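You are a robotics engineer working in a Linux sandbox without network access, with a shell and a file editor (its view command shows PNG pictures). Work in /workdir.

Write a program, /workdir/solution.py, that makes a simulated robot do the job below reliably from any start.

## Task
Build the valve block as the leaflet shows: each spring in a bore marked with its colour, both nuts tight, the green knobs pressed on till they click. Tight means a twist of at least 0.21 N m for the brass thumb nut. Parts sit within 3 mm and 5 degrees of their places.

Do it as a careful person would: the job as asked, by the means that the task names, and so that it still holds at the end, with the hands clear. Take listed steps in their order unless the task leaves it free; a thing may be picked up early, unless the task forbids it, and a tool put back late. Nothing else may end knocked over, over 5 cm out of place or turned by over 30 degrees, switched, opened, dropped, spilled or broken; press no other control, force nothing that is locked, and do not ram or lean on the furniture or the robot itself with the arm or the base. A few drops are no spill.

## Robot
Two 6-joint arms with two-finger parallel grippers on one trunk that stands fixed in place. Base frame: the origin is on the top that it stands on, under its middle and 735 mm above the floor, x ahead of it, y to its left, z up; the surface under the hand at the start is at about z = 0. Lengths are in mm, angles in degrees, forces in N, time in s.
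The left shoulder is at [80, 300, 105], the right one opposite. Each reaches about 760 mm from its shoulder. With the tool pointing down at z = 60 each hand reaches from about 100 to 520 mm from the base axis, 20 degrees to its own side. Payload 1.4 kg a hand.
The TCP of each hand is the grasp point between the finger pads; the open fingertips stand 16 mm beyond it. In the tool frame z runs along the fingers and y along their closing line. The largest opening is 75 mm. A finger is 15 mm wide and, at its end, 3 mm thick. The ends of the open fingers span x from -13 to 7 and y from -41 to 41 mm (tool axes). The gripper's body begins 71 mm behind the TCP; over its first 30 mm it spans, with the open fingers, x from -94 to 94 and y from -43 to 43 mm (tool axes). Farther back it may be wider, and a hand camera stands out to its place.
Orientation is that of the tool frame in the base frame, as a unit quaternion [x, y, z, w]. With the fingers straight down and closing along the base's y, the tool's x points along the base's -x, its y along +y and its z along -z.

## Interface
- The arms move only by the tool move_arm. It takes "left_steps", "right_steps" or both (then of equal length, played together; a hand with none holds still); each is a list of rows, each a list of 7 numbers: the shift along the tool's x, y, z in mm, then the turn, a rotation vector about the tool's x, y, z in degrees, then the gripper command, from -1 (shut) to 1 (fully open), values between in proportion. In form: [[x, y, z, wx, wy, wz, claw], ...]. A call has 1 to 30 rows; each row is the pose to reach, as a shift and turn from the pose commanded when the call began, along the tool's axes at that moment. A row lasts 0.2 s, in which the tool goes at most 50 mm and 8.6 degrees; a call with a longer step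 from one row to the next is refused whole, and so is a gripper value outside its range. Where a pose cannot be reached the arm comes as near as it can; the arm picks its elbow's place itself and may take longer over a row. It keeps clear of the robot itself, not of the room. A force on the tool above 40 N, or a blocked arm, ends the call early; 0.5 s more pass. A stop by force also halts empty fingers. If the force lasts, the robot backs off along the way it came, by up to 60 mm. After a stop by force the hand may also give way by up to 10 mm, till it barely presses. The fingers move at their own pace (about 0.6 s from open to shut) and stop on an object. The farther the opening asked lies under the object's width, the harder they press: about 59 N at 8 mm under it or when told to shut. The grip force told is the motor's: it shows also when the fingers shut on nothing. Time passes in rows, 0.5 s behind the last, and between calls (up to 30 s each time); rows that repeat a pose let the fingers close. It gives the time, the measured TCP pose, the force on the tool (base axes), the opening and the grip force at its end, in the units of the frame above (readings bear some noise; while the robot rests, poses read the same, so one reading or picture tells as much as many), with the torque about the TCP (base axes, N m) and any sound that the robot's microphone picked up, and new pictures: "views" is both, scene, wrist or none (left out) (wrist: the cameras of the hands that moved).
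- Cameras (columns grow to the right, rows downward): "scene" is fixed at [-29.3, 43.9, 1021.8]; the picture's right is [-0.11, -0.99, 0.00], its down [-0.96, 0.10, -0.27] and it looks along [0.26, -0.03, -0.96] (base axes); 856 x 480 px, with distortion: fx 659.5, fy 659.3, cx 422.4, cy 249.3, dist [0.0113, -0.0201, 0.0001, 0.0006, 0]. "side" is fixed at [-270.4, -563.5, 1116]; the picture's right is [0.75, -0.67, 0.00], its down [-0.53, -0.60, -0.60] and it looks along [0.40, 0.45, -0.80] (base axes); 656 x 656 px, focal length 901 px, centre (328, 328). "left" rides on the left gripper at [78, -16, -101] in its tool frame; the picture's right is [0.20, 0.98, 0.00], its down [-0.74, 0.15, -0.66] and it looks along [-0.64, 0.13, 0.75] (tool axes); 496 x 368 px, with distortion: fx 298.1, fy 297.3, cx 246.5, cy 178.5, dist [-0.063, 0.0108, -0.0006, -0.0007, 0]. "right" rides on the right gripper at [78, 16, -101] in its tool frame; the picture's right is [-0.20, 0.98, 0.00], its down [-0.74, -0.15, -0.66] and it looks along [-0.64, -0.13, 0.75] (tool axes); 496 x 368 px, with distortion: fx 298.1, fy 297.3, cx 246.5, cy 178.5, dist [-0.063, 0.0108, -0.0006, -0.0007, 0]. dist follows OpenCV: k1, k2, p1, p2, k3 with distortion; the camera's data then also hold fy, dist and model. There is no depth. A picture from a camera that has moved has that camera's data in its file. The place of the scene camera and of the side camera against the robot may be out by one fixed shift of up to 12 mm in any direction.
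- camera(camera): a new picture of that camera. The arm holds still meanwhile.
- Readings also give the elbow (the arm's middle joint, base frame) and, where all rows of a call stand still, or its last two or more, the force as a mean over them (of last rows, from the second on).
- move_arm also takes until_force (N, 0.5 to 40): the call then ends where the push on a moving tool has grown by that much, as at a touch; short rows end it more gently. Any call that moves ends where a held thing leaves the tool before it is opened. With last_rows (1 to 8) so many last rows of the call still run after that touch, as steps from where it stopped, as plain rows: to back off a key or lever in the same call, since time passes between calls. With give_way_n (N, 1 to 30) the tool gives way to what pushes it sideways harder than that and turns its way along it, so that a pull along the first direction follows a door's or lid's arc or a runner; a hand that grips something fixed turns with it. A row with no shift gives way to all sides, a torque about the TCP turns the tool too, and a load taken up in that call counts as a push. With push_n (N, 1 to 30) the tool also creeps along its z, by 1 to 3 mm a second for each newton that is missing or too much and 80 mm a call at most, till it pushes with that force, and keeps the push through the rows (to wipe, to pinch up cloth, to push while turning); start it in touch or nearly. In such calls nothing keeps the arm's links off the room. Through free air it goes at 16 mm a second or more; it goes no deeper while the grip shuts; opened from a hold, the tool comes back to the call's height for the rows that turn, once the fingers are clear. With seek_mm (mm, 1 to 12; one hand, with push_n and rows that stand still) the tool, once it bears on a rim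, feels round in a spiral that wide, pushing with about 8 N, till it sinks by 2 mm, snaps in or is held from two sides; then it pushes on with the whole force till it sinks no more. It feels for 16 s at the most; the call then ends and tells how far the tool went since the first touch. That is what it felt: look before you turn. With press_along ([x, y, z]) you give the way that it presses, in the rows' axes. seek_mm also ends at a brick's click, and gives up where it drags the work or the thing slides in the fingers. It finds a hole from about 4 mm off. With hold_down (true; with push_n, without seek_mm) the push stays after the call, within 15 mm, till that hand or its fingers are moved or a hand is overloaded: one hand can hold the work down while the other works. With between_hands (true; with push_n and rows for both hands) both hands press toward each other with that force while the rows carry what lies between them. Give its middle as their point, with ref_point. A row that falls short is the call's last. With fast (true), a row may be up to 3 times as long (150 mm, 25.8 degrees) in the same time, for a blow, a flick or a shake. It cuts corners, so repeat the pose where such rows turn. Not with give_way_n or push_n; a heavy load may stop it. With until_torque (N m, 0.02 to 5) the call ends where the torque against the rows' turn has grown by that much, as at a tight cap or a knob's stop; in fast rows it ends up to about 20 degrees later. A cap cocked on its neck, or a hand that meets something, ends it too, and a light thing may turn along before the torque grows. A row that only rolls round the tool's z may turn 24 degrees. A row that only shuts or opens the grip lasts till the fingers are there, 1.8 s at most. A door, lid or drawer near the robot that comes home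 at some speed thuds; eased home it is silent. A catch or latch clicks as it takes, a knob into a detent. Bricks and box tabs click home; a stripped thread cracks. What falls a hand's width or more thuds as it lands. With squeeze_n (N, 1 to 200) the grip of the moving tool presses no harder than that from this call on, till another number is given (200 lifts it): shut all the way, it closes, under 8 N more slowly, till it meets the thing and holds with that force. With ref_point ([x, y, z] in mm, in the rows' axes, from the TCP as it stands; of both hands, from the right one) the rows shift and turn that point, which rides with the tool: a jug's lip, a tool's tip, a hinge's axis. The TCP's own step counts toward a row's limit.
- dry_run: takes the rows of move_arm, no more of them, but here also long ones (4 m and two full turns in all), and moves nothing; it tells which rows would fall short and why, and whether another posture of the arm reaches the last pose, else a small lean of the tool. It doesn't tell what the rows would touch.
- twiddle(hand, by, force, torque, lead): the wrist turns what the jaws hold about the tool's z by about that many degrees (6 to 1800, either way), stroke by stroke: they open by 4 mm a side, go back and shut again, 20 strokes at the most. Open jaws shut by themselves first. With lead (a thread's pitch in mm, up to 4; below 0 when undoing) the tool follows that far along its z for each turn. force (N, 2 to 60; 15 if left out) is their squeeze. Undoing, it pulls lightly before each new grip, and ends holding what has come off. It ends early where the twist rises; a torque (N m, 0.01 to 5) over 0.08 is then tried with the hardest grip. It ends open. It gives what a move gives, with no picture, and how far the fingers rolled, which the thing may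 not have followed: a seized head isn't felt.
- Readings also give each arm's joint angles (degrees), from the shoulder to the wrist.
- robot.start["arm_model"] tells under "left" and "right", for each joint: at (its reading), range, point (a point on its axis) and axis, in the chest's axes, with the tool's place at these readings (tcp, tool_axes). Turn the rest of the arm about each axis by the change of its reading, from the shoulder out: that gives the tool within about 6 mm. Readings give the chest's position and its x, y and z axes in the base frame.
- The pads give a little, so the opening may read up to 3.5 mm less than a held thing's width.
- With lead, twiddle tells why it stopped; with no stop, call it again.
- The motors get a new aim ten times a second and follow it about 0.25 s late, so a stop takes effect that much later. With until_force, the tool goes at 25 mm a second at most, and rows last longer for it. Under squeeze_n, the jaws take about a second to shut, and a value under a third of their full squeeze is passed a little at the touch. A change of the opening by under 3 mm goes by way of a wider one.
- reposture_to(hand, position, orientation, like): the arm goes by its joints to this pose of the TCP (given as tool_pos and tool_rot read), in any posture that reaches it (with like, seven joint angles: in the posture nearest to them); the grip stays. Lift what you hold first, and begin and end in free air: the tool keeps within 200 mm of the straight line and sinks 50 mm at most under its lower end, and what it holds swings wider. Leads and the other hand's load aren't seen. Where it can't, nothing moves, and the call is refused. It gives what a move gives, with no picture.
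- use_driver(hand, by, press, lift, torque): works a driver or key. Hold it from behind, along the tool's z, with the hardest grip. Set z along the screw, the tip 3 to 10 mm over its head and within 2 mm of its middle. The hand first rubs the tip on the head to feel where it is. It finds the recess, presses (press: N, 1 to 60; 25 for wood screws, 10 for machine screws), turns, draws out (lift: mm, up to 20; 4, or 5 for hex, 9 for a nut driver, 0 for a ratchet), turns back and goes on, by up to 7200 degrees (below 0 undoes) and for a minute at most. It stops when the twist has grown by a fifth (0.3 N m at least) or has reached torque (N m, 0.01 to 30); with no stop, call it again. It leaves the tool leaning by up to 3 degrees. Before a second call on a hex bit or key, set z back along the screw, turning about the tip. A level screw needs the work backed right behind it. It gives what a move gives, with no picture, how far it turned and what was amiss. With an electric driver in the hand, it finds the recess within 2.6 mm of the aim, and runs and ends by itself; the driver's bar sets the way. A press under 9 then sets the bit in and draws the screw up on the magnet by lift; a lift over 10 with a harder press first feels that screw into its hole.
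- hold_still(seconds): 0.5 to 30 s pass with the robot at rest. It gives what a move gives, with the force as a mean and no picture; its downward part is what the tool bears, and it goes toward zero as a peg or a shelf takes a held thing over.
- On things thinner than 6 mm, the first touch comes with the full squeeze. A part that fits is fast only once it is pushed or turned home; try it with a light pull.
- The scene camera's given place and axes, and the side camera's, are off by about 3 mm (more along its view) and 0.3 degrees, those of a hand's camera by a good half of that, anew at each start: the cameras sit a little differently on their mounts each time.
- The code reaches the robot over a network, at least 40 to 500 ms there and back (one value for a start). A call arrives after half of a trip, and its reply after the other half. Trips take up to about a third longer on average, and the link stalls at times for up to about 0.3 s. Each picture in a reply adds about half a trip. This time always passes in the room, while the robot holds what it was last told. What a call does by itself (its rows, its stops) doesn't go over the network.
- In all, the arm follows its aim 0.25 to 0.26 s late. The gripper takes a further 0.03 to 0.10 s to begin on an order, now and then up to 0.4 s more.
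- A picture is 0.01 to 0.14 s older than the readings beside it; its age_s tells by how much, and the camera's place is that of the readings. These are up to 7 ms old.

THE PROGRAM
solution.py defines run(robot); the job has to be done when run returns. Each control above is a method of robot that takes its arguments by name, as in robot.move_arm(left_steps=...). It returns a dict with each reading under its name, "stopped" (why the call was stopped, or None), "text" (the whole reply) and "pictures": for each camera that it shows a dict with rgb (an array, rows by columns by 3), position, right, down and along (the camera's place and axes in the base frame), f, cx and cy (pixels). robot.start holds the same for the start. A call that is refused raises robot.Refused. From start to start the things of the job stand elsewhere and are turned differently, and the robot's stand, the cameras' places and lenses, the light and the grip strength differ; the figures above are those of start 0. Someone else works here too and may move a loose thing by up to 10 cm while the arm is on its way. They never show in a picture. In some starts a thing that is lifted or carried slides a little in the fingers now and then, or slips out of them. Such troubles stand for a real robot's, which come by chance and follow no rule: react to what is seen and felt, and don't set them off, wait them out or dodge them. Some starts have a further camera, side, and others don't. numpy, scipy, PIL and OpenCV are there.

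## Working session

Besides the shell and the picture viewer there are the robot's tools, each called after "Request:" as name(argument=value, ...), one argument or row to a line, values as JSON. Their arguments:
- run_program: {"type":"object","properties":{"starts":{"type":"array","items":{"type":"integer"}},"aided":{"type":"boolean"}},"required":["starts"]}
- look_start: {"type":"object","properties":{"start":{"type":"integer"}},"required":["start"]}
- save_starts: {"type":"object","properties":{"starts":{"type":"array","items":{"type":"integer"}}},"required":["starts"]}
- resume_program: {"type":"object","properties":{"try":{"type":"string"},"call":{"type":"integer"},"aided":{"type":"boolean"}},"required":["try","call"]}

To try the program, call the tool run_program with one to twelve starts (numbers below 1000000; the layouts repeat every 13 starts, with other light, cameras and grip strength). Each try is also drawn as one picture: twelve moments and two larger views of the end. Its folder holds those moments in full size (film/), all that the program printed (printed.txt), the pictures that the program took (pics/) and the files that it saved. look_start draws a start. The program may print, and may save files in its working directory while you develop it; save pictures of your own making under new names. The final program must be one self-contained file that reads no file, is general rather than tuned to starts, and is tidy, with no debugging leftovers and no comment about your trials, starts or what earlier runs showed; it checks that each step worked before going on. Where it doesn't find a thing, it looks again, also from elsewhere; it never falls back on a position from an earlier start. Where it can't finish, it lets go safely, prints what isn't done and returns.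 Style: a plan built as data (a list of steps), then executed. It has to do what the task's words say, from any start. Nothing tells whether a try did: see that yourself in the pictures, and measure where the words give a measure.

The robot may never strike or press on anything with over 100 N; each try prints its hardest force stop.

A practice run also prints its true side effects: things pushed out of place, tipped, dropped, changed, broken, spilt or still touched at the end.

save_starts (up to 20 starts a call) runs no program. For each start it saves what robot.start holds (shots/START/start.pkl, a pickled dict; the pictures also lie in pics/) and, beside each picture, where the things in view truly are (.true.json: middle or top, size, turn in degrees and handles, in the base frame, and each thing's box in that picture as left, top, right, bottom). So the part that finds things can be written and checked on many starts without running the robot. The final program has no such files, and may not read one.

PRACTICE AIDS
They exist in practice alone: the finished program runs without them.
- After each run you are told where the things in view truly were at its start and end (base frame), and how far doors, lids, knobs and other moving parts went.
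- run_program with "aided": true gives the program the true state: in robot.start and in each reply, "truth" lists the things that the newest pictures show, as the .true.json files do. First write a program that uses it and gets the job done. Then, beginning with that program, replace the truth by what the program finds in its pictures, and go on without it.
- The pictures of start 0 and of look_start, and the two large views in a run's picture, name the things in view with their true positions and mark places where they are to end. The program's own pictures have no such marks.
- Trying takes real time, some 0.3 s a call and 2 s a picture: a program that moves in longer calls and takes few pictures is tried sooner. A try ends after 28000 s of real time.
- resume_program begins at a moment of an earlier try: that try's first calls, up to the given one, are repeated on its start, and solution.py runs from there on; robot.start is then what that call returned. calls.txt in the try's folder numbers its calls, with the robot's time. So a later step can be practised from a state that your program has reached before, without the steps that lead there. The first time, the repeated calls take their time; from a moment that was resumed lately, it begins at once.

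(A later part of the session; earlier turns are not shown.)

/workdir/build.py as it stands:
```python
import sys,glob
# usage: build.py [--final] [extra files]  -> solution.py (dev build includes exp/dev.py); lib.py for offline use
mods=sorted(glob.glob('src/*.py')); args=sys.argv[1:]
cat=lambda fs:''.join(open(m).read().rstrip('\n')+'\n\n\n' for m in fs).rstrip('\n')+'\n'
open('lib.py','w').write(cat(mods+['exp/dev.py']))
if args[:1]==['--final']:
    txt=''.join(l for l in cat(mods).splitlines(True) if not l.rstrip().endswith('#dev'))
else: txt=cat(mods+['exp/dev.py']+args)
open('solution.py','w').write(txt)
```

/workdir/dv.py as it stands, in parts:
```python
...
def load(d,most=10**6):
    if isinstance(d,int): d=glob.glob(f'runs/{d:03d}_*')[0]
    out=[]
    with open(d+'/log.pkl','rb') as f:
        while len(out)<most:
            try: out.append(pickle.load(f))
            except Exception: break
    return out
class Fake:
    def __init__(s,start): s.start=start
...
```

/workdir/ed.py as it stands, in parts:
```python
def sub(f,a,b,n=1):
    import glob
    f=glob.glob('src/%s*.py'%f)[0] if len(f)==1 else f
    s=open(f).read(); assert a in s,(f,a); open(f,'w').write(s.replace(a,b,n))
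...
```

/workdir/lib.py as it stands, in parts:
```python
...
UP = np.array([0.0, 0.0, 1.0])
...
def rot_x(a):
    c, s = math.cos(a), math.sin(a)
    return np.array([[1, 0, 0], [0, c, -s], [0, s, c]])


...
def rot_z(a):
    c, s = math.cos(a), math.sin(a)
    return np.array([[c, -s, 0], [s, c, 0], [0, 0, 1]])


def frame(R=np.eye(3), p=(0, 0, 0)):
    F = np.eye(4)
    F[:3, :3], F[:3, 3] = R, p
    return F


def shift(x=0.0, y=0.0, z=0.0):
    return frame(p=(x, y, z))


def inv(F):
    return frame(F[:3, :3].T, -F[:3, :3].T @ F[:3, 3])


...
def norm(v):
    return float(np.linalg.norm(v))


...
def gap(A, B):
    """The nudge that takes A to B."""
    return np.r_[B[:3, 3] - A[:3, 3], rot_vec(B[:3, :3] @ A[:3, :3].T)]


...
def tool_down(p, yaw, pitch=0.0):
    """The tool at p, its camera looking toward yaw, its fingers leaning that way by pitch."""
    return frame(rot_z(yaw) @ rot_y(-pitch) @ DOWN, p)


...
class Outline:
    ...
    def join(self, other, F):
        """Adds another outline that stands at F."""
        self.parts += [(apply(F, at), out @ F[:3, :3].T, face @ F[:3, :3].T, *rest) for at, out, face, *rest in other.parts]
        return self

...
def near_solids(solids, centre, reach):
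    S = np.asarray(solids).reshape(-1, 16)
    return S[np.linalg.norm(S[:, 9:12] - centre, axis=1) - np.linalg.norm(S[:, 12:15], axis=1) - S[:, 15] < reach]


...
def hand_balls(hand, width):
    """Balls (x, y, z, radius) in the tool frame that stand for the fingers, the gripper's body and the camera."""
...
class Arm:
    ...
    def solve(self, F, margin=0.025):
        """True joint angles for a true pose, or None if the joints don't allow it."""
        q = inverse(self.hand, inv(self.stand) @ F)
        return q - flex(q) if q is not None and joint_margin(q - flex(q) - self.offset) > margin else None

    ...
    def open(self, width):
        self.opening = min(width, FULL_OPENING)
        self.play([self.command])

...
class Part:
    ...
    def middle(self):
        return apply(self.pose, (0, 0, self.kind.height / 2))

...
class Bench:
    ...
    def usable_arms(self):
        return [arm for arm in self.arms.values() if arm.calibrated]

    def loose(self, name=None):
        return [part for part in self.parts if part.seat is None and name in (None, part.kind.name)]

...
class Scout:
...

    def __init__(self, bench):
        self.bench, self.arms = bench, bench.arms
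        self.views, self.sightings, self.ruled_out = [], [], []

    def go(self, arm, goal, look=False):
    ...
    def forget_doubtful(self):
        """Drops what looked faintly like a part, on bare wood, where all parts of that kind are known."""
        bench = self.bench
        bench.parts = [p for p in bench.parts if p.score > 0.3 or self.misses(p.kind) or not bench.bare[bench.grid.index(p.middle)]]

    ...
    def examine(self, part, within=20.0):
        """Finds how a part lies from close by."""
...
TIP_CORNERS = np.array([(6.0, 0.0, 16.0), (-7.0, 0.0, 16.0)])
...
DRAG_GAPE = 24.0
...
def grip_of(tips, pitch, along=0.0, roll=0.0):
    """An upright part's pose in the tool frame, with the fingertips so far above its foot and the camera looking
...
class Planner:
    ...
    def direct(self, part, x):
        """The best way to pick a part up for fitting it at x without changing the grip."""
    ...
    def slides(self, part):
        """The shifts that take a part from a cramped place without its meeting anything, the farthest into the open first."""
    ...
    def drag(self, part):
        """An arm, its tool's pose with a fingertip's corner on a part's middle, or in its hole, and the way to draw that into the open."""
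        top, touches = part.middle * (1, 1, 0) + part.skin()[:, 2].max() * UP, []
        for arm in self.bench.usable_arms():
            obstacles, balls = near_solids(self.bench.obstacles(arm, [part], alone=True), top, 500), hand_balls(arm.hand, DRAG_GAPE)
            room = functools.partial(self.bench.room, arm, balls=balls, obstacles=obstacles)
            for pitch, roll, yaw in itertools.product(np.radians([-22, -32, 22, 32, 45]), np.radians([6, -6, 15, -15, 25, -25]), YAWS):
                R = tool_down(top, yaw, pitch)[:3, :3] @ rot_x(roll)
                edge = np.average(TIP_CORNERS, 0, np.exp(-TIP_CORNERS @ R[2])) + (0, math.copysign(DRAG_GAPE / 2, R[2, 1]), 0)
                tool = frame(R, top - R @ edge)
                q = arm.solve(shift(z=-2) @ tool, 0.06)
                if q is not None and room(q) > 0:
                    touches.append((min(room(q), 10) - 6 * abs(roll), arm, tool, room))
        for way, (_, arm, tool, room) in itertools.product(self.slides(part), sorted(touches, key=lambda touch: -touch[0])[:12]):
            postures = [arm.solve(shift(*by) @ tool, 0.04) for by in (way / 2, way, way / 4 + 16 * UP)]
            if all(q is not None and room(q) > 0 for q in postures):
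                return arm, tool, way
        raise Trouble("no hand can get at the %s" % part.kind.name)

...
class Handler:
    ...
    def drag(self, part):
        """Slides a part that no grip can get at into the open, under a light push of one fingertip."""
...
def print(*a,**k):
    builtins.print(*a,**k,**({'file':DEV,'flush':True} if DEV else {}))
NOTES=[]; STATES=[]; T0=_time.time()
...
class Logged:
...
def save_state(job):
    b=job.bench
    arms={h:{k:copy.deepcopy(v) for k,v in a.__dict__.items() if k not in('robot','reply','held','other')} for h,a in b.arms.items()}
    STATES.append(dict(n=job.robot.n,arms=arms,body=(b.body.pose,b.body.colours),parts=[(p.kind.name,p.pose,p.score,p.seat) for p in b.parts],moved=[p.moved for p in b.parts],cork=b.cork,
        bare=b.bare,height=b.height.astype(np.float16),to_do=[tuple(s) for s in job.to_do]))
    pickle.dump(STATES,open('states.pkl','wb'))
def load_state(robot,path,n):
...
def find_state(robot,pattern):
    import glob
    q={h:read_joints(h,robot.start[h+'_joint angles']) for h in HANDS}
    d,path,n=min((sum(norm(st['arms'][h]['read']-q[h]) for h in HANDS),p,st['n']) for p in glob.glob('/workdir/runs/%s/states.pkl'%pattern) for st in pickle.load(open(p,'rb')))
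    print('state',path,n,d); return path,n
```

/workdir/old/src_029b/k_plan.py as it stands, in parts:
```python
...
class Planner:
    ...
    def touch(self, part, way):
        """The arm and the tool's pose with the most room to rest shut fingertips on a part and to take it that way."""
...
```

```bash
cd /workdir && cat > t42.py <<'E'
from dv import *
import sys,time
for d,n in (('runs/038_start115',404),('runs/038_start102',468)):
    job=load_state(None,d+'/states.pkl',n); b=job.bench; P=job.planner
    nut=b.loose('nut')[0]; print(d,nut.pose[:3,3])
    nut.pose=shift(145.5,-298.5,0)
    for arm in b.usable_arms():
        obstacles=near_solids(b.obstacles(arm,[nut],alone=True),nut.middle,500)
        for tips in (6,9,11):
          for pitch in (-46,-43,-40,-37,-34,-31,-28,-25,-22,-19,-16,-13,41,44,47,50):
            grip=grip_of(tips,np.radians(pitch)); res=[]
            for yaw in range(-180,180,2):
                pose=nut.pose@frame(rot_z(np.radians(yaw)))
                qs=[arm.solve(shift(z=r)@pose@inv(grip),0.04) for r in (0,12,24)]
                if any(q is None for q in qs): continue
                balls=hand_balls(arm.hand,37)
                room=min(b.room(arm,q,balls,obstacles) for q in qs)
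                if room>0: res.append((yaw,round(room,1)))
            if res: print(arm.hand,tips,pitch,res)
        top=nut.middle*(1,1,0)+16*UP; balls=hand_balls(arm.hand,DRAG_GAPE)
        for pitch,roll in itertools.product((-48,-44,-40,-36,-32,-22,-12,0,12,22,32,45),(6,-6,15,-15,25,-25)):
            res=[]
            for yaw in range(-180,180,5):
                R = tool_down(top, np.radians(yaw), np.radians(pitch))[:3, :3] @ rot_x(np.radians(roll))
                edge = np.average(TIP_CORNERS, 0, np.exp(-TIP_CORNERS @ R[2])) + (0, math.copysign(DRAG_GAPE / 2, R[2, 1]), 0)
                tool = frame(R, top - R @ edge)
                q = arm.solve(shift(z=-2) @ tool, 0.06)
                if q is not None:
                    room=b.room(arm,q,balls,obstacles)
                    if room>0: res.append((yaw,round(room)))
            if res and '115' in d: print('drag',arm.hand,pitch,roll,res)
E
python3 t42.py | cut -c1-200
```

```text
runs/038_start115 [ 148. -302.    0.]
left 6 -34 [(42, 7.0)]
left 9 47 [(-134, 0.2)]
left 11 47 [(-134, 1.9), (-132, 0.6)]
drag left -40 6 [(30, 1), (35, 1)]
drag left -36 6 [(30, 6), (35, 3)]
drag left -36 15 [(25, 4), (30, 3)]
drag left -32 6 [(30, 5), (35, 3)]
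drag left -32 15 [(15, 6), (20, 6), (25, 5), (30, 2)]
drag left -32 25 [(20, 4), (25, 2)]
drag left -22 6 [(35, 1)]
drag left -22 15 [(15, 4), (20, 4), (25, 4), (30, 1)]
drag left -22 25 [(0, 3)]
drag left 0 25 [(-15, 2)]
drag left 12 25 [(-30, 19), (-25, 18), (-20, 13), (-15, 5)]
drag left 22 15 [(-30, 0)]
drag left 22 25 [(-50, 20), (-45, 20), (-40, 17), (-35, 14), (-30, 12), (-25, 9), (-20, 7), (-15, 4), (-10, 1)]
drag left 32 6 [(-85, 12), (-80, 11), (-75, 9), (-70, 7), (-65, 4), (-60, 1)]
drag left 32 15 [(-80, 20), (-75, 19), (-70, 19), (-65, 17), (-60, 14), (-55, 10), (-50, 7), (-45, 3)]
drag left 32 25 [(-75, 20), (-70, 20), (-65, 20), (-60, 20), (-55, 20), (-50, 19), (-45, 16), (-40, 12), (-35, 9), (-30, 5), (-25, 2)]
drag left 45 6 [(-120, 8), (-115, 8), (-110, 12), (-105, 15), (-100, 15), (-95, 14), (-90, 13), (-85, 13), (-80, 11), (-75, 9), (-70, 7), (-65, 5), (-60, 1)]
drag left 45 -6 [(-150, 5), (-145, 0)]
drag left 45 15 [(-105, 7), (-100, 13), (-95, 19), (-90, 20), (-85, 20), (-80, 20), (-75, 20), (-70, 19), (-65, 17), (-60, 14), (-55, 10), (-50, 5)]
drag left 45 -15 [(-150, 1)]
drag left 45 25 [(-95, 4), (-90, 12), (-85, 21), (-80, 20), (-75, 20), (-70, 20), (-65, 20), (-60, 20), (-55, 19), (-50, 16), (-45, 11), (-40, 5)]
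right 6 -37 [(62, 0.0)]
right 6 -16 [(-38, 0.2), (-36, 1.5), (-34, 0.8)]
right 9 -37 [(62, 0.1)]
right 9 -16 [(-38, 0.0), (-36, 1.2), (-34, 1.3)]
right 11 -19 [(-42, 0.1), (-40, 1.3), (-38, 1.4), (-36, 1.4), (-34, 1.4), (-32, 0.2)]
right 11 -16 [(-36, 1.2), (-34, 1.6)]
drag right -40 6 [(-5, 3), (0, 3)]
drag right -40 -6 [(20, 0), (25, 2), (30, 4), (35, 5), (40, 4), (45, 3), (50, 2), (55, 1), (60, 1), (65, 1), (85, 8), (90, 10), (95, 5)]
drag right -36 6 [(-5, 3)]
drag right -36 -6 [(30, 2), (35, 4), (40, 7), (45, 9), (50, 10), (55, 8), (60, 5), (65, 4), (70, 5), (75, 7), (80, 7), (85, 9), (90, 6), (95, 3), (100, 0)]
drag right -36 15 [(-10, 8), (-5, 7), (0, 4)]
drag right -36 -15 [(30, 1), (35, 5), (40, 8), (45, 11), (50, 9), (55, 7), (60, 4), (65, 2), (70, 2), (90, 7), (95, 14), (100, 12), (105, 5)]
drag right -32 6 [(-80, 2)]
drag right -32 -6 [(35, 3), (40, 6), (45, 9), (50, 12), (55, 13), (60, 11), (65, 11), (70, 10), (75, 8), (80, 7), (85, 7), (90, 3), (95, 1)]
drag right -32 15 [(-105, 4), (-10, 8), (-5, 8), (0, 3)]
drag right -32 -15 [(30, 1), (35, 4), (40, 8), (45, 12), (50, 15), (55, 13), (60, 8), (65, 5), (70, 4), (75, 5), (80, 6), (85, 6), (90, 10), (95, 13), (100, 11), (105, 6)]
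drag right -32 25 [(-20, 5), (-15, 8), (-10, 2), (-5, 1)]
drag right -32 -25 [(45, 0), (50, 3), (55, 5), (60, 8), (65, 4), (70, 2), (75, 1), (95, 5), (100, 11), (105, 16), (110, 11), (115, 2)]
drag right -22 6 [(-70, 0), (-20, 1), (-15, 1)]
drag right -22 -6 [(40, 5), (45, 9), (50, 11), (55, 9), (60, 6), (65, 4), (70, 2), (75, 4), (80, 2)]
drag right -22 15 [(-105, 2), (-100, 6), (-95, 6), (-90, 3), (-25, 2), (-20, 2), (-15, 4), (-10, 10), (-5, 4)]
drag right -22 -15 [(30, 2), (35, 5), (40, 9), (45, 13), (50, 14), (55, 15), (60, 15), (65, 14), (70, 12), (75, 11), (80, 10), (85, 11), (90, 10), (95, 10), (100, 8), (105, 6), (110, 2)]
drag right -22 25 [(-125, 1), (-120, 0), (-115, 6), (-110, 3), (-30, 1), (-25, 1), (-20, 8), (-15, 11), (-10, 11), (-5, 10), (0, 10), (5, 3)]
drag right -22 -25 [(45, 1), (50, 2), (55, 4), (60, 7), (65, 8), (70, 10), (75, 10), (80, 10), (85, 12), (90, 13), (95, 15), (100, 19), (105, 17), (110, 14), (115, 7), (120, 5), (125, 4)]
drag right -12 6 [(-45, 1), (-40, 3), (-35, 4), (-30, 5), (-25, 6), (-20, 7), (-15, 0)]
drag right -12 -6 [(35, 0), (40, 3), (45, 2), (50, 1)]
drag right -12 15 [(-105, 0), (-100, 3), (-95, 5), (-90, 5), (-85, 2), (-80, 1), (-75, 3), (-70, 1), (-65, 2), (-60, 2), (-55, 2), (-50, 4), (-45, 8), (-40, 9), (-35, 9), (-30, 10), (-25, 10), (-20, 1
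drag right -12 -15 [(25, 3), (30, 6), (35, 9), (40, 10), (45, 10), (50, 9), (55, 9), (60, 8), (65, 7), (70, 6), (75, 6), (80, 8), (85, 7), (90, 8), (95, 7), (100, 6), (105, 4), (110, 2)]
drag right -12 25 [(-125, 2), (-120, 6), (-115, 5), (-110, 4), (-105, 2), (-100, 0), (-45, 4), (-40, 10), (-35, 11), (-30, 11), (-25, 11), (-20, 11), (-15, 10), (-10, 10), (-5, 10), (0, 9), (5, 3)]
drag right -12 -25 [(45, 2), (50, 3), (55, 4), (60, 5), (65, 6), (70, 7), (75, 12), (80, 17), (85, 19), (90, 19), (95, 19), (100, 18), (105, 17), (110, 14), (115, 12), (120, 9), (125, 6), (130, 2)]
drag right 0 15 [(-105, 0), (-100, 2), (-95, 2), (-90, 4), (-85, 3), (-80, 3), (-75, 1), (-70, 1), (-65, 1), (-60, 1), (-55, 2), (-50, 2), (-45, 1), (-40, 1), (-35, 1), (-30, 0), (-15, 1), (-10, 1), (
drag right 0 -15 [(30, 1), (35, 2), (40, 2), (45, 3), (50, 3), (55, 4), (60, 4), (65, 4), (70, 4), (75, 4), (80, 5), (85, 6), (90, 6), (95, 6), (100, 5), (105, 4), (110, 2), (115, 0)]
drag right 0 25 [(-125, 2), (-120, 5), (-115, 6), (-110, 5), (-105, 4), (-100, 3), (-95, 1), (-90, 1), (-80, 1), (-75, 1), (-70, 4), (-65, 9), (-60, 9), (-55, 11), (-50, 12), (-45, 11), (-40, 10), (-3
drag right 0 -25 [(15, 2), (20, 1), (25, 1), (30, 0), (35, 1), (40, 3), (45, 3), (50, 4), (55, 5), (60, 5), (65, 6), (70, 5), (75, 8), (80, 14), (85, 18), (90, 19), (95, 19), (100, 18), (105, 17), (11
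drag right 12 15 [(-105, 1), (-100, 3), (-95, 4), (-90, 3), (-85, 3), (-80, 2), (-75, 1)]
drag right 12 -15 [(60, 1), (65, 2), (70, 3), (75, 4), (80, 6), (85, 7), (90, 8), (95, 8), (100, 6), (105, 4), (110, 2)]
drag right 12 25 [(-125, 0), (-120, 4), (-115, 6), (-110, 7), (-105, 7), (-100, 8), (-95, 7), (-90, 5), (-85, 4), (-80, 7), (-75, 12), (-70, 13), (-65, 12), (-60, 10), (-55, 9), (-50, 7), (-45, 6), (-
drag right 12 -25 [(30, 1), (35, 3), (40, 5), (45, 8), (50, 7), (55, 7), (60, 6), (65, 5), (70, 4), (75, 6), (80, 10), (85, 16), (90, 20), (95, 20), (100, 19), (105, 17), (110, 14), (115, 11), (120, 7
drag right 22 15 [(-105, 1), (-100, 1), (-95, 3), (-90, 3), (-85, 4), (-80, 3), (-75, 2), (-70, 0)]
drag right 22 -15 [(70, 2), (75, 4), (80, 6), (85, 6), (90, 6), (95, 5), (100, 5), (105, 3)]
drag right 22 25 [(-115, 8), (-110, 10), (-105, 12), (-100, 11), (-95, 11), (-90, 11), (-85, 13), (-80, 16), (-75, 15), (-70, 13), (-65, 11), (-60, 8), (-55, 6), (-50, 3), (-45, 0)]
drag right 22 -25 [(45, 3), (50, 6), (55, 9), (60, 8), (65, 6), (70, 4), (75, 2), (80, 4), (85, 9), (90, 14), (95, 18), (100, 17), (105, 15)]
drag right 32 15 [(-85, 3), (-80, 1), (-75, 1)]
drag right 32 -15 [(70, 2), (75, 3)]
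drag right 32 25 [(-85, 15), (-80, 14), (-75, 14), (-70, 12), (-65, 10), (-60, 8), (-55, 5), (-50, 1)]
drag right 32 -25 [(50, 2), (55, 7), (60, 9), (65, 7), (70, 5), (75, 2)]
runs/038_start102 [ 145.67 -300.55    0.  ]
left 6 -37 [(42, 0.9)]
left 6 -34 [(42, 6.6)]
left 9 -37 [(42, 3.9)]
left 9 47 [(-132, 0.6)]
left 11 -37 [(42, 5.9)]
left 11 47 [(-134, 1.1), (-132, 0.6)]
right 6 -16 [(-38, 0.1), (-36, 1.3), (-34, 0.5)]
right 9 -19 [(-42, 0.1), (-40, 0.3)]
right 9 -16 [(-36, 1.1), (-34, 1.0)]
right 11 -19 [(-40, 1.1), (-38, 1.4), (-36, 1.4), (-34, 1.4)]
right 11 -16 [(-36, 1.0), (-34, 1.3)]
```

```bash
cd /workdir && cat exp/e24.py exp/dev.py ed.py; grep -n "drag" runs/037_start*/dev.txt | cut -c1-200
```

```text
def run(robot):
    robot=Logged(robot); path,n=find_state(robot,'029_*'); job=load_state(robot,path,n); save_state(job)
    b,H,sc=job.bench,job.handler,job.scout; sc.forget_doubtful(); x=job.to_do[0].x
    part=min((p for p in b.loose() if p.score>.6),key=lambda p:from_feet(p.middle))
    try:
        if '70' in path:
          for k in range(3):
            before=part.middle; H.drag(part); builtins.print(part.kind.name,'moved',part.middle-before,part.pose[:3,2],robot.n)
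            if norm(part.middle-before)>15: break
        else:
            pick=job.planner.picks(part,[g for g in grips_by_rim(part) if g[0]<.7])[0]; place=job.planner.free_place(pick.arm,part,pick.grip,x)
            H.pick_up(part,pick); H.set_down(pick.arm,place); before=part.middle; sc.examine(part); builtins.print(part.kind.name,'set',before,part.middle,part.pose[:3,2],robot.n)
    except Trouble as e: builtins.print('ERR',e,robot.n)
    builtins.print('\n'.join(NOTES))
import pickle, traceback, zlib, time as _time
np.set_printoptions(precision=2,suppress=True,linewidth=200)
import builtins, sys as _sys
DEV=open('dev.txt','w') if _sys.argv[0:1]!=['-c'] and __name__!='lib' else None
def print(*a,**k):
    builtins.print(*a,**k,**({'file':DEV,'flush':True} if DEV else {}))
NOTES=[]; STATES=[]; T0=_time.time()
def note(s): NOTES.append(s); print('##',s)
class Logged:
    def __init__(self,robot):
        self.robot=robot; self.start=robot.start; self.Refused=robot.Refused; self.n=0
        self.f=open('log.pkl','wb'); self.put('start',{},robot.start)
    def put(self,name,kw,r):
        pickle.dump((name,kw,dict(r,wall=_time.time()-T0,cpu=_time.process_time())),self.f); self.f.flush()
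    def __getattr__(self,name):
        fn=getattr(self.robot,name)
        def call(**kw):
            try: r=fn(**kw)
            except self.Refused as e:
                note('REFUSED %s %s'%(name,e)); raise
            self.n+=1; self.put(name,kw,r)
            if r.get('heard') and 'snap' not in r['heard']: note('heard %s call %d'%(r['heard'],self.n))
            if r.get('stopped'): note('stopped %s call %d'%(r['stopped'],self.n))
            return r
        return call
def report(job):
    b=job.bench; print('body',b.body.pose[:3,3],round(np.degrees(yaw_of(b.body.pose)),2),b.body.colours,'call',job.robot.n)
    for a in b.arms.values(): print(' ',a.hand,a.calibrated,np.degrees(a.offset),a.stand[:3,3],np.degrees(rot_vec(a.stand[:3,:3])))
    for k in KINDS: print(' ',k,' '.join('(%.0f,%.0f,%.0f %.2f%s%s)'%(*p.pose[:3,3],p.score,' M'*p.moved,' L'*(not p.upright)) for p in b.loose(k)))
    cnt={k:len(b.loose(k))+len(b.fitted(k)) for k in KINDS}; note('stock '+' '.join(str(v) for v in cnt.values()))
def save_state(job):
    b=job.bench
    arms={h:{k:copy.deepcopy(v) for k,v in a.__dict__.items() if k not in('robot','reply','held','other')} for h,a in b.arms.items()}
    STATES.append(dict(n=job.robot.n,arms=arms,body=(b.body.pose,b.body.colours),parts=[(p.kind.name,p.pose,p.score,p.seat) for p in b.parts],moved=[p.moved for p in b.parts],cork=b.cork,
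        bare=b.bare,height=b.height.astype(np.float16),to_do=[tuple(s) for s in job.to_do]))
    pickle.dump(STATES,open('states.pkl','wb'))
def load_state(robot,path,n):
    st=[s for s in pickle.load(open(path,'rb')) if s['n']<=n][-1]; arms={}
    for h,d in st['arms'].items():
        a=Arm.__new__(Arm); a.adrift=False; a.barred=[]; a.held_width=0; a.__dict__.update(d); a.robot=robot; a.held=None; arms[h]=a
        if robot is not None: a.take_readings(robot.start)
    b=Bench(arms); b.body=Body(*st['body']); b.bare=st['bare']; b.height=st['height'].astype(float)
    b.field=distance_field(b.height,5.)
    for name,P,score,seat in st['parts']: b.parts.append(Part(KINDS[name],P,score)); b.parts[-1].seat=seat
    b.cork=st.get('cork',np.zeros_like(b.bare)); b.steel=np.zeros_like(b.bare)
    for p,m in zip(b.parts,st.get('moved',())): p.moved=m
    job=Job.__new__(Job); job.robot=robot; job.bench=b; job.scout=Scout(b); job.handler=Handler(job.scout); job.planner=job.handler.planner
    job.actions={"put in": job.assemble, "lay on": job.assemble, "press on": job.assemble, "screw on": job.screw_on}
    job.to_do=[Step(*s) for s in st['to_do']]
    if robot is not None: robot.n=st['n']
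    return job
def summary(job):
    builtins.print('left',len(job.to_do),'calls',job.robot.n,'wall %.0f cpu %.0f'%(_time.time()-T0,_time.process_time())); builtins.print('\n'.join(n[:100] for n in [n for n in NOTES if n.startswith('TROUBLE')][-4:]))
def find_state(robot,pattern):
    import glob
    q={h:read_joints(h,robot.start[h+'_joint angles']) for h in HANDS}
    d,path,n=min((sum(norm(st['arms'][h]['read']-q[h]) for h in HANDS),p,st['n']) for p in glob.glob('/workdir/runs/%s/states.pkl'%pattern) for st in pickle.load(open(p,'rb')))
    print('state',path,n,d); return path,n
def sub(f,a,b,n=1):
    import glob
    f=glob.glob('src/%s*.py'%f)[0] if len(f)==1 else f
    s=open(f).read(); assert a in s,(f,a); open(f,'w').write(s.replace(a,b,n))
def cut(f,a,b,new):
    import glob
    f=glob.glob('src/%s*.py'%f)[0] if len(f)==1 else f
    s=open(f).read(); i=s.index(a); j=s.index(b,i) if b else len(s); open(f,'w').write(s[:i]+new+s[j:])
runs/037_start83/dev.txt:253:## drag nut [ 138.53 -319.08    0.  ] by [35.69 -4.7   0.  ] right tool z [-0.2   0.51 -0.84] call 427
runs/037_start83/dev.txt:257:  dragged [13.17 -1.76  1.12] [-9.0, -1.6, 3.6]
```

```bash
cd /workdir && cat src/h_parts.py
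```

```text
# ---------------------------------------------------------------- the parts
# A part's frame lies in the middle of its foot, z up.

LINER_TOP, STEM_TOP = 2.0, 39.5


def liner_crown(eye):
    return Outline().circle((0, 0, 42.2), 7.95, 24, "light", 1)


def liner_rings(eye):
    outline, front = liner_crown(eye), ring(40)[ring(40) @ unit(eye * (1, 1, 0)) > 0.3]
    for z in (6.0, 22.0, 38.0):
        outline.add(12.5 * front + z * UP, UP, "light", DARK_LINE, front)
    return outline


def liner_outline(eye):
    return liner_rings(eye).circle((0, 0, 42.2), 12.25, 30, "warmth", 1)


def liner_all_round(eye):
    outline = liner_rings(eye).circle((0, 0, 1.8), 7.95, 24, "light", 1, -UP)
    return outline.cylinder(eye, 2, 42, 12.3, "warmth", 1, ends=(False, False), weight=0.5)


def spool_crown(eye):
    return Outline().cylinder(eye, 39, 62.2, 3.6, "brass", ends=(False, True))


def spool_outline(eye):
    return Outline().cylinder(eye, 30, 62.2, 3.6, "brass", ends=(False, True))


def whole_spool_outline(eye):
    return spool_outline(eye).cylinder(eye, 0.8, 24.5, 7.4, "brass", ends=(True, False))


def spool_all_round(eye):
    return spool_outline(eye).cylinder(eye, 0.5, 8, 7.4, "brass", ends=(True, False)).cylinder(eye, 18, 24.5, 7.4, "brass", ends=(False, False))


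def gasket_outline(eye):
    outline = plate_edges(Outline(), 1.5, "red", -1)
    for x in BORES:
        outline.circle((x, 0, 1.5), 13.3, 24, "red", 1)
    for x in STUDS:
        outline.circle((x, 0, 1.5), 4.6, 12, "red", 1)
    return outline


def cover_crown(eye):
    return plate_edges(Outline(), 12.0, "sheen", -1)


def cover_outline(eye):
    outline = cover_crown(eye)
    for x in (*BORES, *STUDS):
        outline.circle((x, 0, 12.0), 5.9, 14, "light", 0)
    return outline


def nut_outline(eye):
    return Outline().cylinder(eye, 7, 15.5, 13.3, "brass")


def nut_all_round(eye):
    if eye[2] > 0:
        return nut_outline(eye).circle((0, 0, 15.5), 4.2, 16, "light", 1)
    outline = Outline().cylinder(eye, 7, 15.8, 13.3, "brass", ends=(False, True))
    return outline.circle((0, 0, 1.6), 4.0, 16, "light", 1, -UP).circle((0, 0, 1.6), 9.6, 24, "light", 0, -UP)


def knob_outline(eye):
    return Outline().cylinder(eye, 0.3, 13.2, 10.75, "green")


def knob_all_round(eye):
    return knob_outline(eye).circle((0, 0, 0.3), 4.2, 16, "light", 1, -UP)


class Kind:
    """A kind of part, of which the job takes count.
    steps: (height of the top, radius) of each round section; a plate has none. two_way: both its ends are alike.
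    rests: the heights at which its foot may wait. look: what it is searched by as it waits; tint: a channel and the
    level above which it shows there, however it lies.
    outline, whole, crown, all_round: its edges as they show where it waits, in the hand, once fitted, and overturned.
    tips, squeeze: how far above its foot the fingertips hold it, and how hard.
    mouth, depths, home: the heights of its foot above the body's top where it meets its seat, where its way down is
    checked, the last being where it is let go, and where it ends."""

    def __init__(self, name, count, height, weight, steps, rests, look, outline, tips, squeeze, mouth, depths, home,
                 whole=None, crown=None, all_round=None, tint=None, two_way=False):
        self.name, self.count, self.height, self.weight, self.steps, self.two_way = name, count, height, weight, steps, two_way
        self.rests, self.look, self.tint = rests, look, tint
        self.outline, self.whole, self.crown, self.all_round = outline, whole or outline, crown or outline, all_round or outline
        self.tips, self.squeeze = tips, squeeze
        self.mouth, self.depths, self.release, self.home = mouth, depths, depths[-1], home
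        self.radius = max(r for _, r in steps) if steps else HALF_WIDTH
        self.width = 2 * steps[-1][1] if steps else 2 * HALF_WIDTH


def spring_kind(colour, level):
    return Kind(colour + " spring", 2, 18.0, 0.0, [(18.0, 7.0)], (RACK_HEIGHT, 0.0), lambda top: spring_score(top, colour + "ness", level),
                lambda eye: Outline().cylinder(eye, 0.5, 16, 6.85, colour), tint=(colour + "ness", level + 0.03), two_way=True,
                tips=11.0, squeeze=35.0, mouth=LINER_TOP, depths=(-7.0,), home=-42.0)


RACK_HEIGHT, REST_HEIGHT = 20.0, 14.0
KINDS = {kind.name: kind for kind in (
    Kind("liner", 4, 44.0, 0.8, [(44.0, 12.5)], (0.0,), liner_score, liner_outline, crown=liner_crown,
         all_round=liner_all_round, tint=("ringed", 0.5), two_way=True,
         tips=28.0, squeeze=50.0, mouth=0.0, depths=(-8.0, -22.0), home=-42.0),
    spring_kind("red", 0.15),
    spring_kind("blue", 0.0),
    Kind("spool", 4, 63.0, 0.4, [(25.0, 7.5), (63.0, 3.5)], (5.0, 0.0), spool_score, spool_outline, whole=whole_spool_outline,
         crown=spool_crown, all_round=spool_all_round, tint=("brassness", 0.14),
         tips=40.0, squeeze=40.0, mouth=LINER_TOP, depths=(-6.0, -22.0), home=-23.5),
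    Kind("gasket", 1, 2.0, 0.3, None, (REST_HEIGHT, 0.0), "orange", gasket_outline,
         tips=-2.5, squeeze=25.0, mouth=STUD_HEIGHT, depths=(24.0, 14.0, 3.5), home=0.0),
    Kind("cover", 1, 12.0, 3.6, None, (0.0, REST_HEIGHT + 2), "steel", cover_outline, crown=cover_crown,
         tips=2.5, squeeze=60.0, mouth=STEM_TOP, depths=(32.0, 24.0, 13.0, 2.5), home=2.0),
    Kind("nut", 2, 16.0, 0.5, [(16.0, 13.4)], (0.0,), lambda top: nut_score(top.at(top.z - 2)), nut_outline,
         all_round=nut_all_round, tint=("brassness", 0.14),
         tips=6.0, squeeze=40.0, mouth=STUD_HEIGHT, depths=(24.0, 20.0), home=20.3),
    Kind("knob", 4, 15.0, 0.1, [(15.0, 11.0)], (0.0,), lambda top: knob_score(top.at(top.z - 6)), knob_outline,
         all_round=knob_all_round, tint=("greenness", 0.05),
         tips=3.0, squeeze=50.0, mouth=STEM_TOP, depths=(34.0,), home=30.0))}


class Part:
    """score: how sure it is that this is such a part; moved: it is no longer as it was found, and needs a close look;
    seat: its pose in the body's frame once it is fitted."""

    def __init__(self, kind, pose, score=1.0):
        self.kind, self.pose, self.score, self.weight = kind, pose, score, kind.weight
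        self.moved, self.seat = False, None

    @property
    def middle(self):
        return apply(self.pose, (0, 0, self.kind.height / 2))

    @property
    def upright(self):
        return self.pose[2, 2] > 0.9 or not self.kind.steps

    def solids(self):
        if not self.kind.steps:
            return [solid(self.pose @ shift(z=self.kind.height / 2), HALF_LENGTH, HALF_WIDTH, self.kind.height / 2)]
        return [solid(self.pose @ shift(z=top / 2), 0, 0, top / 2, radius) for top, radius in self.kind.steps]

    def balls(self):
        """Points on its skin, in its own frame, as balls of no size."""
        if self.kind.steps:
            points = np.vstack([ring(8) * radius + (0, 0, z) for top, radius in self.kind.steps for z in (0, top / 2, top)])
        else:
            points = np.array([(x, y, z) for x in np.linspace(-HALF_LENGTH, HALF_LENGTH, 25)
                               for y in (-HALF_WIDTH, 0, HALF_WIDTH) for z in (0, self.kind.height)])
        return np.c_[points, np.zeros(len(points))]

    def fit(self, body, x, z):
        self.seat = shift(x, 0, z)
        self.pose = body.pose @ self.seat

    def skin(self):
        return apply(self.pose, self.balls()[:, :3])

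    def settled(self):
        """Itself, set onto the bench if it is about there."""
        lowest = min(self.pose[2, 3] + z * self.pose[2, 2] for z in (0, self.kind.steps[0][0]))
        lowest -= self.kind.radius * math.sin(tilt_of(self.pose))
        self.pose = shift(z=-lowest * (lowest < 2.5)) @ self.pose
        return self

    def resting(self):
        """The pose that it takes, standing or lying, when it is let go like this on the bench."""
        axis, half = self.pose[:3, 2], self.kind.height / 2
        if abs(axis[2]) > 0.7:
            return frame(rot_z(yaw_of(self.pose)), self.middle * (1, 1, 0))
        R = rot_z(math.atan2(axis[1], axis[0])) @ rot_y(math.pi / 2)
        return frame(R, self.middle * (1, 1, 0) + self.kind.radius * UP - half * R[:, 2])

    def lies_on(self, plate):
        local = apply(inv(plate.pose), self.skin())
        over = (np.abs(local[:, :2]) < (HALF_LENGTH + 2, HALF_WIDTH + 2)).all(1)
        return bool(over.any()) and local[over, 2].mean() > plate.kind.height / 2


class Body:
    """The valve body, and the colour that each bore is marked with."""

    def __init__(self, pose, colours):
        self.pose, self.colours = pose, colours

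    def solids(self):
        return [solid(self.pose @ shift(z=-BODY_HEIGHT / 2), HALF_LENGTH, HALF_WIDTH + 3, BODY_HEIGHT / 2)] + [
            solid(self.pose @ shift(x, 0, STUD_HEIGHT / 2), 0, 0, STUD_HEIGHT / 2, 4.0) for x in STUDS]


def fit_plate(kind, views, guess):
    """A plate near that pose as the pictures have it: lying flat, unless it is clearly propped up."""
    def at(z, pitch=0.0, roll=0.0):
        return frame(rot_z(yaw_of(guess)) @ rot_y(pitch) @ rot_x(roll), (*guess[:2, 3], z))

    def best(starts, spread):
        return max((fit_outline(views, kind.outline, start, spread, reaches) for start in starts
                    for reaches in ((10, 7, 4, 2.5, 2), (5, 3.5, 2.5, 2))), key=lambda fit: fit.count)

    flat = best([at(z) for z in kind.rests], (15, 15, 1, 0.002, 0.002, 0.1))
    free = best([guess, at(18, 0.15), at(18, -0.15), at(10, 0, 0.3), at(10, 0, -0.3)], (15, 15, 10, 0.15, 0.15, 0.1))
    return flat if flat.count > 0.9 * free.count else free


def fit_round(kind, views, place, guesses=()):
    """A round part whose thickest section is about at that place, as the pictures have it: standing either way up or
    lying flat, unless it is clearly propped up. Its score is the share of its edges that the better pictures show."""
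    def merit(fit):
        return fit.count * fit.share

    turns = [np.eye(3)] + [rot_x(math.pi)] * (not kind.two_way)
    turns += [rot_z(yaw) @ rot_y(math.pi / 2) for yaw in np.radians(np.arange(0, 180 if kind.two_way else 360, 20))]
    starts = [frame(R, place - R[:, 2] * kind.steps[0][0] / 2) for R in turns] + list(guesses)
    fits = sorted((fit_outline(views, kind.all_round, start, (8, 8, 5, 0.002, 0.002, 0.25), (8, 4)) for start in starts), key=merit)
    flat = max((fit_outline(views, kind.all_round, fit.pose, (5, 5, 5, 0.002, 0.002, 0.15), (5, 3.5, 2.5, 2)) for fit in fits[-4:]), key=merit)
    free = fit_outline(views, kind.all_round, flat.pose, (8, 8, 8, 0.2, 0.2, 0.15), (9, 6, 4, 2.5, 2))
    pose = (free if merit(free) > 1.25 * merit(flat) else flat).pose
    outline = kind.outline if kind.two_way and pose[2, 2] > 0.9 else kind.all_round
    each = sorted((fit_outline(view, outline, pose, (2, 2, 0.5, 0.002, 0.002, 0.02), (4, 2.5, 2)) for view in views), key=merit)
    return Part(kind, pose, float(np.mean([fit.share * min(fit.count / 20, 1) for fit in each[len(each) // 3:]]))).settled()
```

```bash
cd /workdir && cp -r src old/src_038 && python3 - <<'E'
from ed import *
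sub('k','''    def __init__(self, bench):
        self.bench = bench

    def stances''','''    def __init__(self, bench):
        self.bench, self.dragged_with = bench, []

    def stances''')
sub('k','''        """An arm, its tool's pose with a fingertip's corner on a part's middle, or in its hole, and the way to draw that into the open."""''',
'''        """An arm, its tool's pose with a fingertip's corner on a part's middle, or in its hole, and the way to draw that
        into the open. A pose is liked that the camera looks down from, and that has not been used before."""''')
sub('k','''                    touches.append((min(room(q), 10) - 6 * abs(roll), arm, tool, room))
        for way, (_, arm, tool, room) in itertools.product(self.slides(part), sorted(touches, key=lambda touch: -touch[0])[:12]):''',
'''                    used = sum(norm(gap(tool, other)[3:]) < 0.3 for other in self.dragged_with)
                    touches.append((min(room(q), 10) - 6 * abs(roll) - 5 * pitch - 2 * used, arm, tool, room))
        for way, (_, arm, tool, room) in itertools.product(self.slides(part), sorted(touches, key=lambda touch: -touch[0])[:16]):''')
sub('k','''            if all(q is not None and room(q) > 0 for q in postures):
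                return arm, tool, way''','''            if all(q is not None and room(q) > 0 for q in postures):
                self.dragged_with.append(tool)
                return arm, tool, way''')
E
cat > exp/e25.py <<'E'


def run(robot):
    robot=Logged(robot); path,n=find_state(robot,'038_*'); job=load_state(robot,path,n); save_state(job)
    b,H,sc=job.bench,job.handler,job.scout; sc.forget_doubtful(); x=job.to_do[0].x
    part=b.loose('nut')[0]
    try:
        for k in range(3):
            sc.examine(part); before=part.middle; H.drag(part); builtins.print(part.kind.name,'moved',part.middle-before,part.pose[:3,2],robot.n,job.planner.direct(part,x).merit)
            if norm(part.middle-before)>15: break
    except Trouble as e: builtins.print('ERR',e,robot.n)
    builtins.print('\n'.join(NOTES))
E
python3 build.py exp/e25.py; cat > t43.py <<'E'
from dv import *
for d,n,p in (('runs/038_start115',404,(145.5,-298.5)),('runs/038_start102',468,(146,-299)),('runs/037_start83',420,(138.5,-319)),('runs/038_start103',380,(118.3,374.1))):
    job=load_state(None,d+'/states.pkl',n); b=job.bench; P=job.planner
    nut=min(b.loose('nut'),key=lambda q:norm(q.middle[:2]-p)); nut.pose=shift(*p,0)
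    for k in range(3):
        try: arm,tool,way=P.drag(nut); print(d,arm.hand,tool[:3,2],tool[:3,0],way,round(b.room(arm,arm.solve(tool),hand_balls(arm.hand,24),b.obstacles(arm,[nut],alone=True)),1))
        except Trouble as e: print(d,e)
E
python3 t43.py
```

```text
runs/038_start115 right [-0.42 -0.34 -0.84] [-0.55 -0.65  0.53] [35.69  4.7   0.  ] 12.2
runs/038_start115 right [-0.28 -0.46 -0.84] [-0.29 -0.8   0.53] [35.69  4.7   0.  ] 9.6
runs/038_start115 right [-0.17 -0.55 -0.82] [ 0.15 -0.84  0.53] [35.69  4.7   0.  ] 11.0
runs/038_start102 right [-0.42 -0.34 -0.84] [-0.55 -0.65  0.53] [35.69  4.7   0.  ] 12.8
runs/038_start102 right [-0.28 -0.46 -0.84] [-0.29 -0.8   0.53] [35.69  4.7   0.  ] 9.5
runs/038_start102 right [-0.55 -0.17 -0.82] [-0.84  0.15  0.53] [35.69  4.7   0.  ] 12.0
runs/037_start83 right [-0.32  0.22 -0.92] [-0.6   0.71  0.37] [35.69 -4.7   0.  ] 1.7
runs/037_start83 right [-0.2   0.51 -0.84] [-0.46 -0.8  -0.37] [35.69 -4.7   0.  ] 7.2
runs/037_start83 right [-0.36  0.41 -0.84] [0.16 0.91 0.37] [35.69 -4.7   0.  ] 2.5
runs/038_start103 left [-0.19 -0.5  -0.84] [-0.15 -0.84  0.53] [28.56 21.92  0.  ] 18.3
runs/038_start103 left [-0.01 -0.54 -0.84] [ 0.15 -0.84  0.53] [28.56 21.92  0.  ] 11.5
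runs/038_start103 left [-0.13 -0.63 -0.77] [ 0.42 -0.73  0.53] [28.56 21.92  0.  ] 10.5
```

```bash
cd /workdir && python3 - <<'E'
from ed import *
sub('k','- 5 * pitch - 2 * used','- 12 * max(pitch - 0.35, 0) - 2 * used')
E
python3 build.py exp/e25.py; python3 t43.py
```

```text
runs/038_start115 right [-0.32 -0.22 -0.92] [-0.6  -0.71  0.37] [35.69  4.7   0.  ] 10.3
runs/038_start115 right [-0.28 -0.46 -0.84] [-0.29 -0.8   0.53] [35.69  4.7   0.  ] 9.6
runs/038_start115 right [-0.26 -0.36 -0.9 ] [-0.   -0.93  0.37] [35.69  4.7   0.  ] 10.0
runs/038_start102 right [-0.32 -0.22 -0.92] [-0.6  -0.71  0.37] [35.69  4.7   0.  ] 10.4
runs/038_start102 right [-0.28 -0.46 -0.84] [-0.29 -0.8   0.53] [35.69  4.7   0.  ] 9.5
runs/038_start102 right [-0.26 -0.36 -0.9 ] [-0.   -0.93  0.37] [35.69  4.7   0.  ] 10.3
runs/037_start83 right [-0.2   0.51 -0.84] [-0.46 -0.8  -0.37] [35.69 -4.7   0.  ] 7.2
runs/037_start83 right [-0.2   0.51 -0.84] [-0.46 -0.8  -0.37] [35.69 -4.7   0.  ] 7.2
runs/037_start83 right [-0.32  0.22 -0.92] [-0.6   0.71  0.37] [35.69 -4.7   0.  ] 1.7
runs/038_start103 left [-0.17 -0.35 -0.92] [-0.16 -0.91  0.37] [28.56 21.92  0.  ] 15.9
runs/038_start103 left [-0.04 -0.39 -0.92] [ 0.16 -0.91  0.37] [28.56 21.92  0.  ] 11.2
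runs/038_start103 left [ 0.03 -0.44 -0.9 ] [-0.6   0.71 -0.37] [28.56 21.92  0.  ] 15.3
```

Request:
resume_program(
  try="038_start115",
  call=404,
)

```text
start 115: the program ran to its end; ended at 1186 s after 10 calls; force stops 0; side effects: none; picture: runs/039_start115/film.png
truly, at the start (base frame, mm): valve liner middle [113.0, 455.0, 22.0], turned 57.0 degrees; valve spring middle [234.0, -125.0, 29.0], turned -90.0 degrees; valve spool middle [286.0, -85.0, 37.0], turned -90.0 degrees; valve liner middle [337.0, 150.0, 22.0], turned 81.0 degrees; valve spring middle [234.0, -85.0, 29.0], turned -90.0 degrees; valve spool middle [286.0, -125.0, 37.0], turned -90.0 degrees; valve liner middle [399.0, 141.0, 22.0], turned 137.0 degrees; valve spring middle [234.0, -165.0, 29.0], turned -90.0 degrees; valve spool middle [286.0, -165.0, 37.0], turned -90.0 degrees; valve liner middle [345.0, 84.0, 22.0], turned 134.0 degrees; valve spring middle [234.0, -205.0, 29.0], turned -90.0 degrees; valve spool middle [286.0, -205.0, 37.0], turned -90.0 degrees; fibre gasket middle [351.0, 327.0, 15.0], turned -94.0 degrees; valve cover middle [265.0, 351.0, 6.0], turned 88.0 degrees; spool knob middle [365.0, -240.0, 8.0], turned 21.0 degrees; spool knob middle [400.0, -104.0, 8.0], turned 51.0 degrees
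truly, at the end (base frame, mm): valve liner middle [260.0, 157.0, 30.0], turned -14.0 degrees; valve spring middle [260.0, 44.0, 17.0], turned -140.0 degrees; valve spool middle [260.0, 81.0, 58.0], turned -40.0 degrees; valve spring middle [259.0, 118.0, 17.0], turned -79.0 degrees; valve spool middle [260.0, 43.0, 58.0], turned -119.0 degrees; valve liner middle [260.0, 119.0, 30.0], turned 157.0 degrees; valve spring middle [260.0, 81.0, 17.0], turned 41.0 degrees; valve spool middle [260.0, 119.0, 58.0], turned -79.0 degrees; valve spring middle [259.0, 157.0, 17.0], turned -34.0 degrees; valve spool middle [260.0, 157.0, 58.0], turned -90.0 degrees; fibre gasket middle [260.0, 100.0, 51.0], turned 90.0 degrees; valve cover middle [260.0, 100.0, 58.0], turned -90.0 degrees; spool knob middle [365.0, -240.0, 8.0], turned 21.0 degrees; spool knob middle [400.0, -104.0, 8.0], turned 51.0 degrees; spool knob middle [463.0, -28.0, 8.0], turned 17.0 degrees; spool knob middle [75.0, 59.0, 8.0], turned 17.0 degrees
ERR the left arm was kept from its goal 414
```

```bash
cd /workdir && cat runs/039_start115/dev.txt | cut -c1-220; cat runs/039_start115/calls.txt | tail -14 | cut -c1-250; python3 - <<'E'
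from dv import *
L=load('runs/039_start115')
for n,(name,kw,r) in enumerate(L):
    print(n+404,name,[k for k in kw if 'steps' in k],r.get('left_tool_pos'),r.get('right_tool_pos'),r.get('stopped'),list(r.get('pictures',{})))
print(L[-2][2]['text'][:600]); print(L[-1][2]['text'][:400])
E
```

```text
state /workdir/runs/038_start115/states.pkl 404 0.016795615551996122
  examine nut [ 148. -302.    8.] [(0.88, array([ 148.16, -300.91,    8.  ]), array([-0., -0.,  1.]), 8)] call 409
401 1138.9 s move_arm
402 1140.3 s move_arm
403 1141.5 s move_arm
404 1143.4 s move_arm
405 1150.1 s move_arm
406 1153.3 s move_arm
407 1160.5 s move_arm
408 1163.7 s move_arm
409 1168.9 s move_arm
410 1174.4 s move_arm
411 1181.5 s move_arm
412 1183.1 s move_arm
413 1185.1 s move_arm
414 1186.2 s reposture_to
404 start [] [259.4, 3.2, 117.1] [20.8, -525.4, 170.9] None ['left']
405 move_arm ['left_steps'] [177.7, -214.8, 185.5] [20.7, -525.4, 170.9] None []
406 move_arm ['left_steps'] [162.6, -236.1, 92.1] [20.7, -525.4, 170.9] None ['left']
407 move_arm ['left_steps'] [138.2, -109.5, 257.6] [20.6, -525.4, 170.9] None []
408 move_arm ['left_steps'] [107.9, -178.3, 141.1] [20.7, -525.3, 170.9] None ['left']
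409 move_arm ['left_steps'] [202.0, -184.5, 145.2] [20.7, -525.3, 170.9] None ['left']
410 move_arm ['left_steps'] [162.3, -235.1, 92.8] [20.7, -525.3, 170.9] None ['left']
411 move_arm ['left_steps'] [78.4, -190.2, 170.0] [20.7, -525.3, 170.9] None []
412 move_arm ['left_steps'] [78.7, -191.2, 140.6] [20.7, -525.3, 170.9] None ['left']
413 move_arm ['left_steps'] [80.5, -189.7, 177.9] [20.7, -525.3, 170.9] None []
414 reposture_to [] [80.2, -190.0, 178.3] [20.7, -525.3, 170.9] None []
time: 1185.1
left_tool_pos: [80.5, -189.7, 177.9]
left_tool_rot: [0.479, 0.843, -0.148, 0.195]
left_ft_force: [0.1, 5.0, -2.6]
left_torque: [-0.06, 0.02, -0.03]
left_width: 1.8
left_grasp_force: 0.0
left_joint angles: [88.7, 38.7, 0.0, 41.6, 73.0, 100.2, 27.1]
left_elbow: [62.4, 117.0, 314.4]
left hand out of reach, approached as far as the arm can: row 3 (row 3: the arm would meet the other arm; short by 9.0 mm and 0.0 degrees)
right_tool_pos: [20.7, -525.3, 170.9]
right_tool_rot: [0.764, 0.642, -0.049, 0.047]
right_ft_force: [-0.3, -0.5, -0.6]
right_torque: [-0.01, -0.03, 0.01]
right_width: 
time: 1186.2
left_tool_pos: [80.2, -190.0, 178.3]
left_tool_rot: [0.479, 0.842, -0.149, 0.196]
left_ft_force: [-0.1, 0.1, -0.5]
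left_torque: [0.0, 0.01, 0.0]
left_width: 1.8
left_grasp_force: 0.1
left_joint angles: [88.8, 38.7, 0.0, 41.6, 72.9, 100.2, 27.1]
left_elbow: [62.4, 117.0, 314.4]
right_tool_pos: [20.7, -525.3, 170.9]
right_tool_rot: [0.764, 0.642, -0.049, 0.047]
right_ft_force: [-0.3, -0
```

```bash
cd /workdir && cat > exp/e25.py <<'E'


def run(robot):
    robot=Logged(robot); path,n=find_state(robot,'038_*'); job=load_state(robot,path,n); save_state(job)
    b,H,sc=job.bench,job.handler,job.scout; sc.forget_doubtful(); x=job.to_do[0].x
    part=b.loose('nut')[0]
    for k in range(4):
        try:
            before=part.middle; H.drag(part); builtins.print(part.kind.name,'moved',part.middle-before,part.pose[:3,2],robot.n,job.planner.direct(part,x).merit)
            if norm(part.middle-before)>15: break
        except Trouble as e: builtins.print('ERR',e,robot.n)
    builtins.print('\n'.join(NOTES))
E
python3 build.py exp/e25.py
```

```text
(no output)
```

Request:
resume_program(
  try="038_start115",
  call=404,
)

```text
start 115: the program ran to its end; ended at 1234 s after 19 calls; force stops 0; side effects: none; picture: runs/040_start115/film.png
truly, at the start (base frame, mm): valve liner middle [113.0, 455.0, 22.0], turned 57.0 degrees; valve spring middle [234.0, -125.0, 29.0], turned -90.0 degrees; valve spool middle [286.0, -85.0, 37.0], turned -90.0 degrees; valve liner middle [337.0, 150.0, 22.0], turned 81.0 degrees; valve spring middle [234.0, -85.0, 29.0], turned -90.0 degrees; valve spool middle [286.0, -125.0, 37.0], turned -90.0 degrees; valve liner middle [399.0, 141.0, 22.0], turned 137.0 degrees; valve spring middle [234.0, -165.0, 29.0], turned -90.0 degrees; valve spool middle [286.0, -165.0, 37.0], turned -90.0 degrees; valve liner middle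 [345.0, 84.0, 22.0], turned 134.0 degrees; valve spring middle [234.0, -205.0, 29.0], turned -90.0 degrees; valve spool middle [286.0, -205.0, 37.0], turned -90.0 degrees; fibre gasket middle [351.0, 327.0, 15.0], turned -94.0 degrees; valve cover middle [265.0, 351.0, 6.0], turned 88.0 degrees; spool knob middle [365.0, -240.0, 8.0], turned 21.0 degrees; spool knob middle [400.0, -104.0, 8.0], turned 51.0 degrees
truly, at the end (base frame, mm): valve spool middle [260.0, 157.0, 58.0], turned -90.0 degrees; fibre gasket middle [260.0, 100.0, 51.0], turned 90.0 degrees; valve cover middle [260.0, 100.0, 58.0], turned -90.0 degrees; spool knob middle [365.0, -240.0, 8.0], turned 21.0 degrees; spool knob middle [400.0, -104.0, 8.0], turned 51.0 degrees; spool knob middle [463.0, -28.0, 8.0], turned 17.0 degrees; spool knob middle [75.0, 59.0, 8.0], turned 17.0 degrees; brass thumb nut middle [176.0, -293.0, 8.0], turned -100.0 degrees; spool board middle [260.0, -145.0, 13.0], turned -90.0 degrees; base jaw middle [236.0, -345.0, 24.0], turned 0.0 degrees; gripper finger middle [324.0, -345.0, 8.0], turned 0.0 degrees; base jaw middle [236.0, -410.0, 24.0], turned 0.0 degrees; gripper finger middle [324.0, -410.0, 8.0], turned 0.0 degrees; base jaw middle [236.0, -475.0, 24.0], turned 0.0 degrees; gripper finger middle [324.0, -475.0, 8.0], turned 0.0 degrees; ejector star middle [412.0, -422.0, 4.0], turned -75.0 degrees
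nut moved [29.88 10.06  0.  ] [-0.  0.  1.] 423 0.6124639177496634
drag nut [ 148.26 -300.35    0.  ] by [35.69  4.7   0.  ] right tool z [-0.32 -0.22 -0.92] call 409
```

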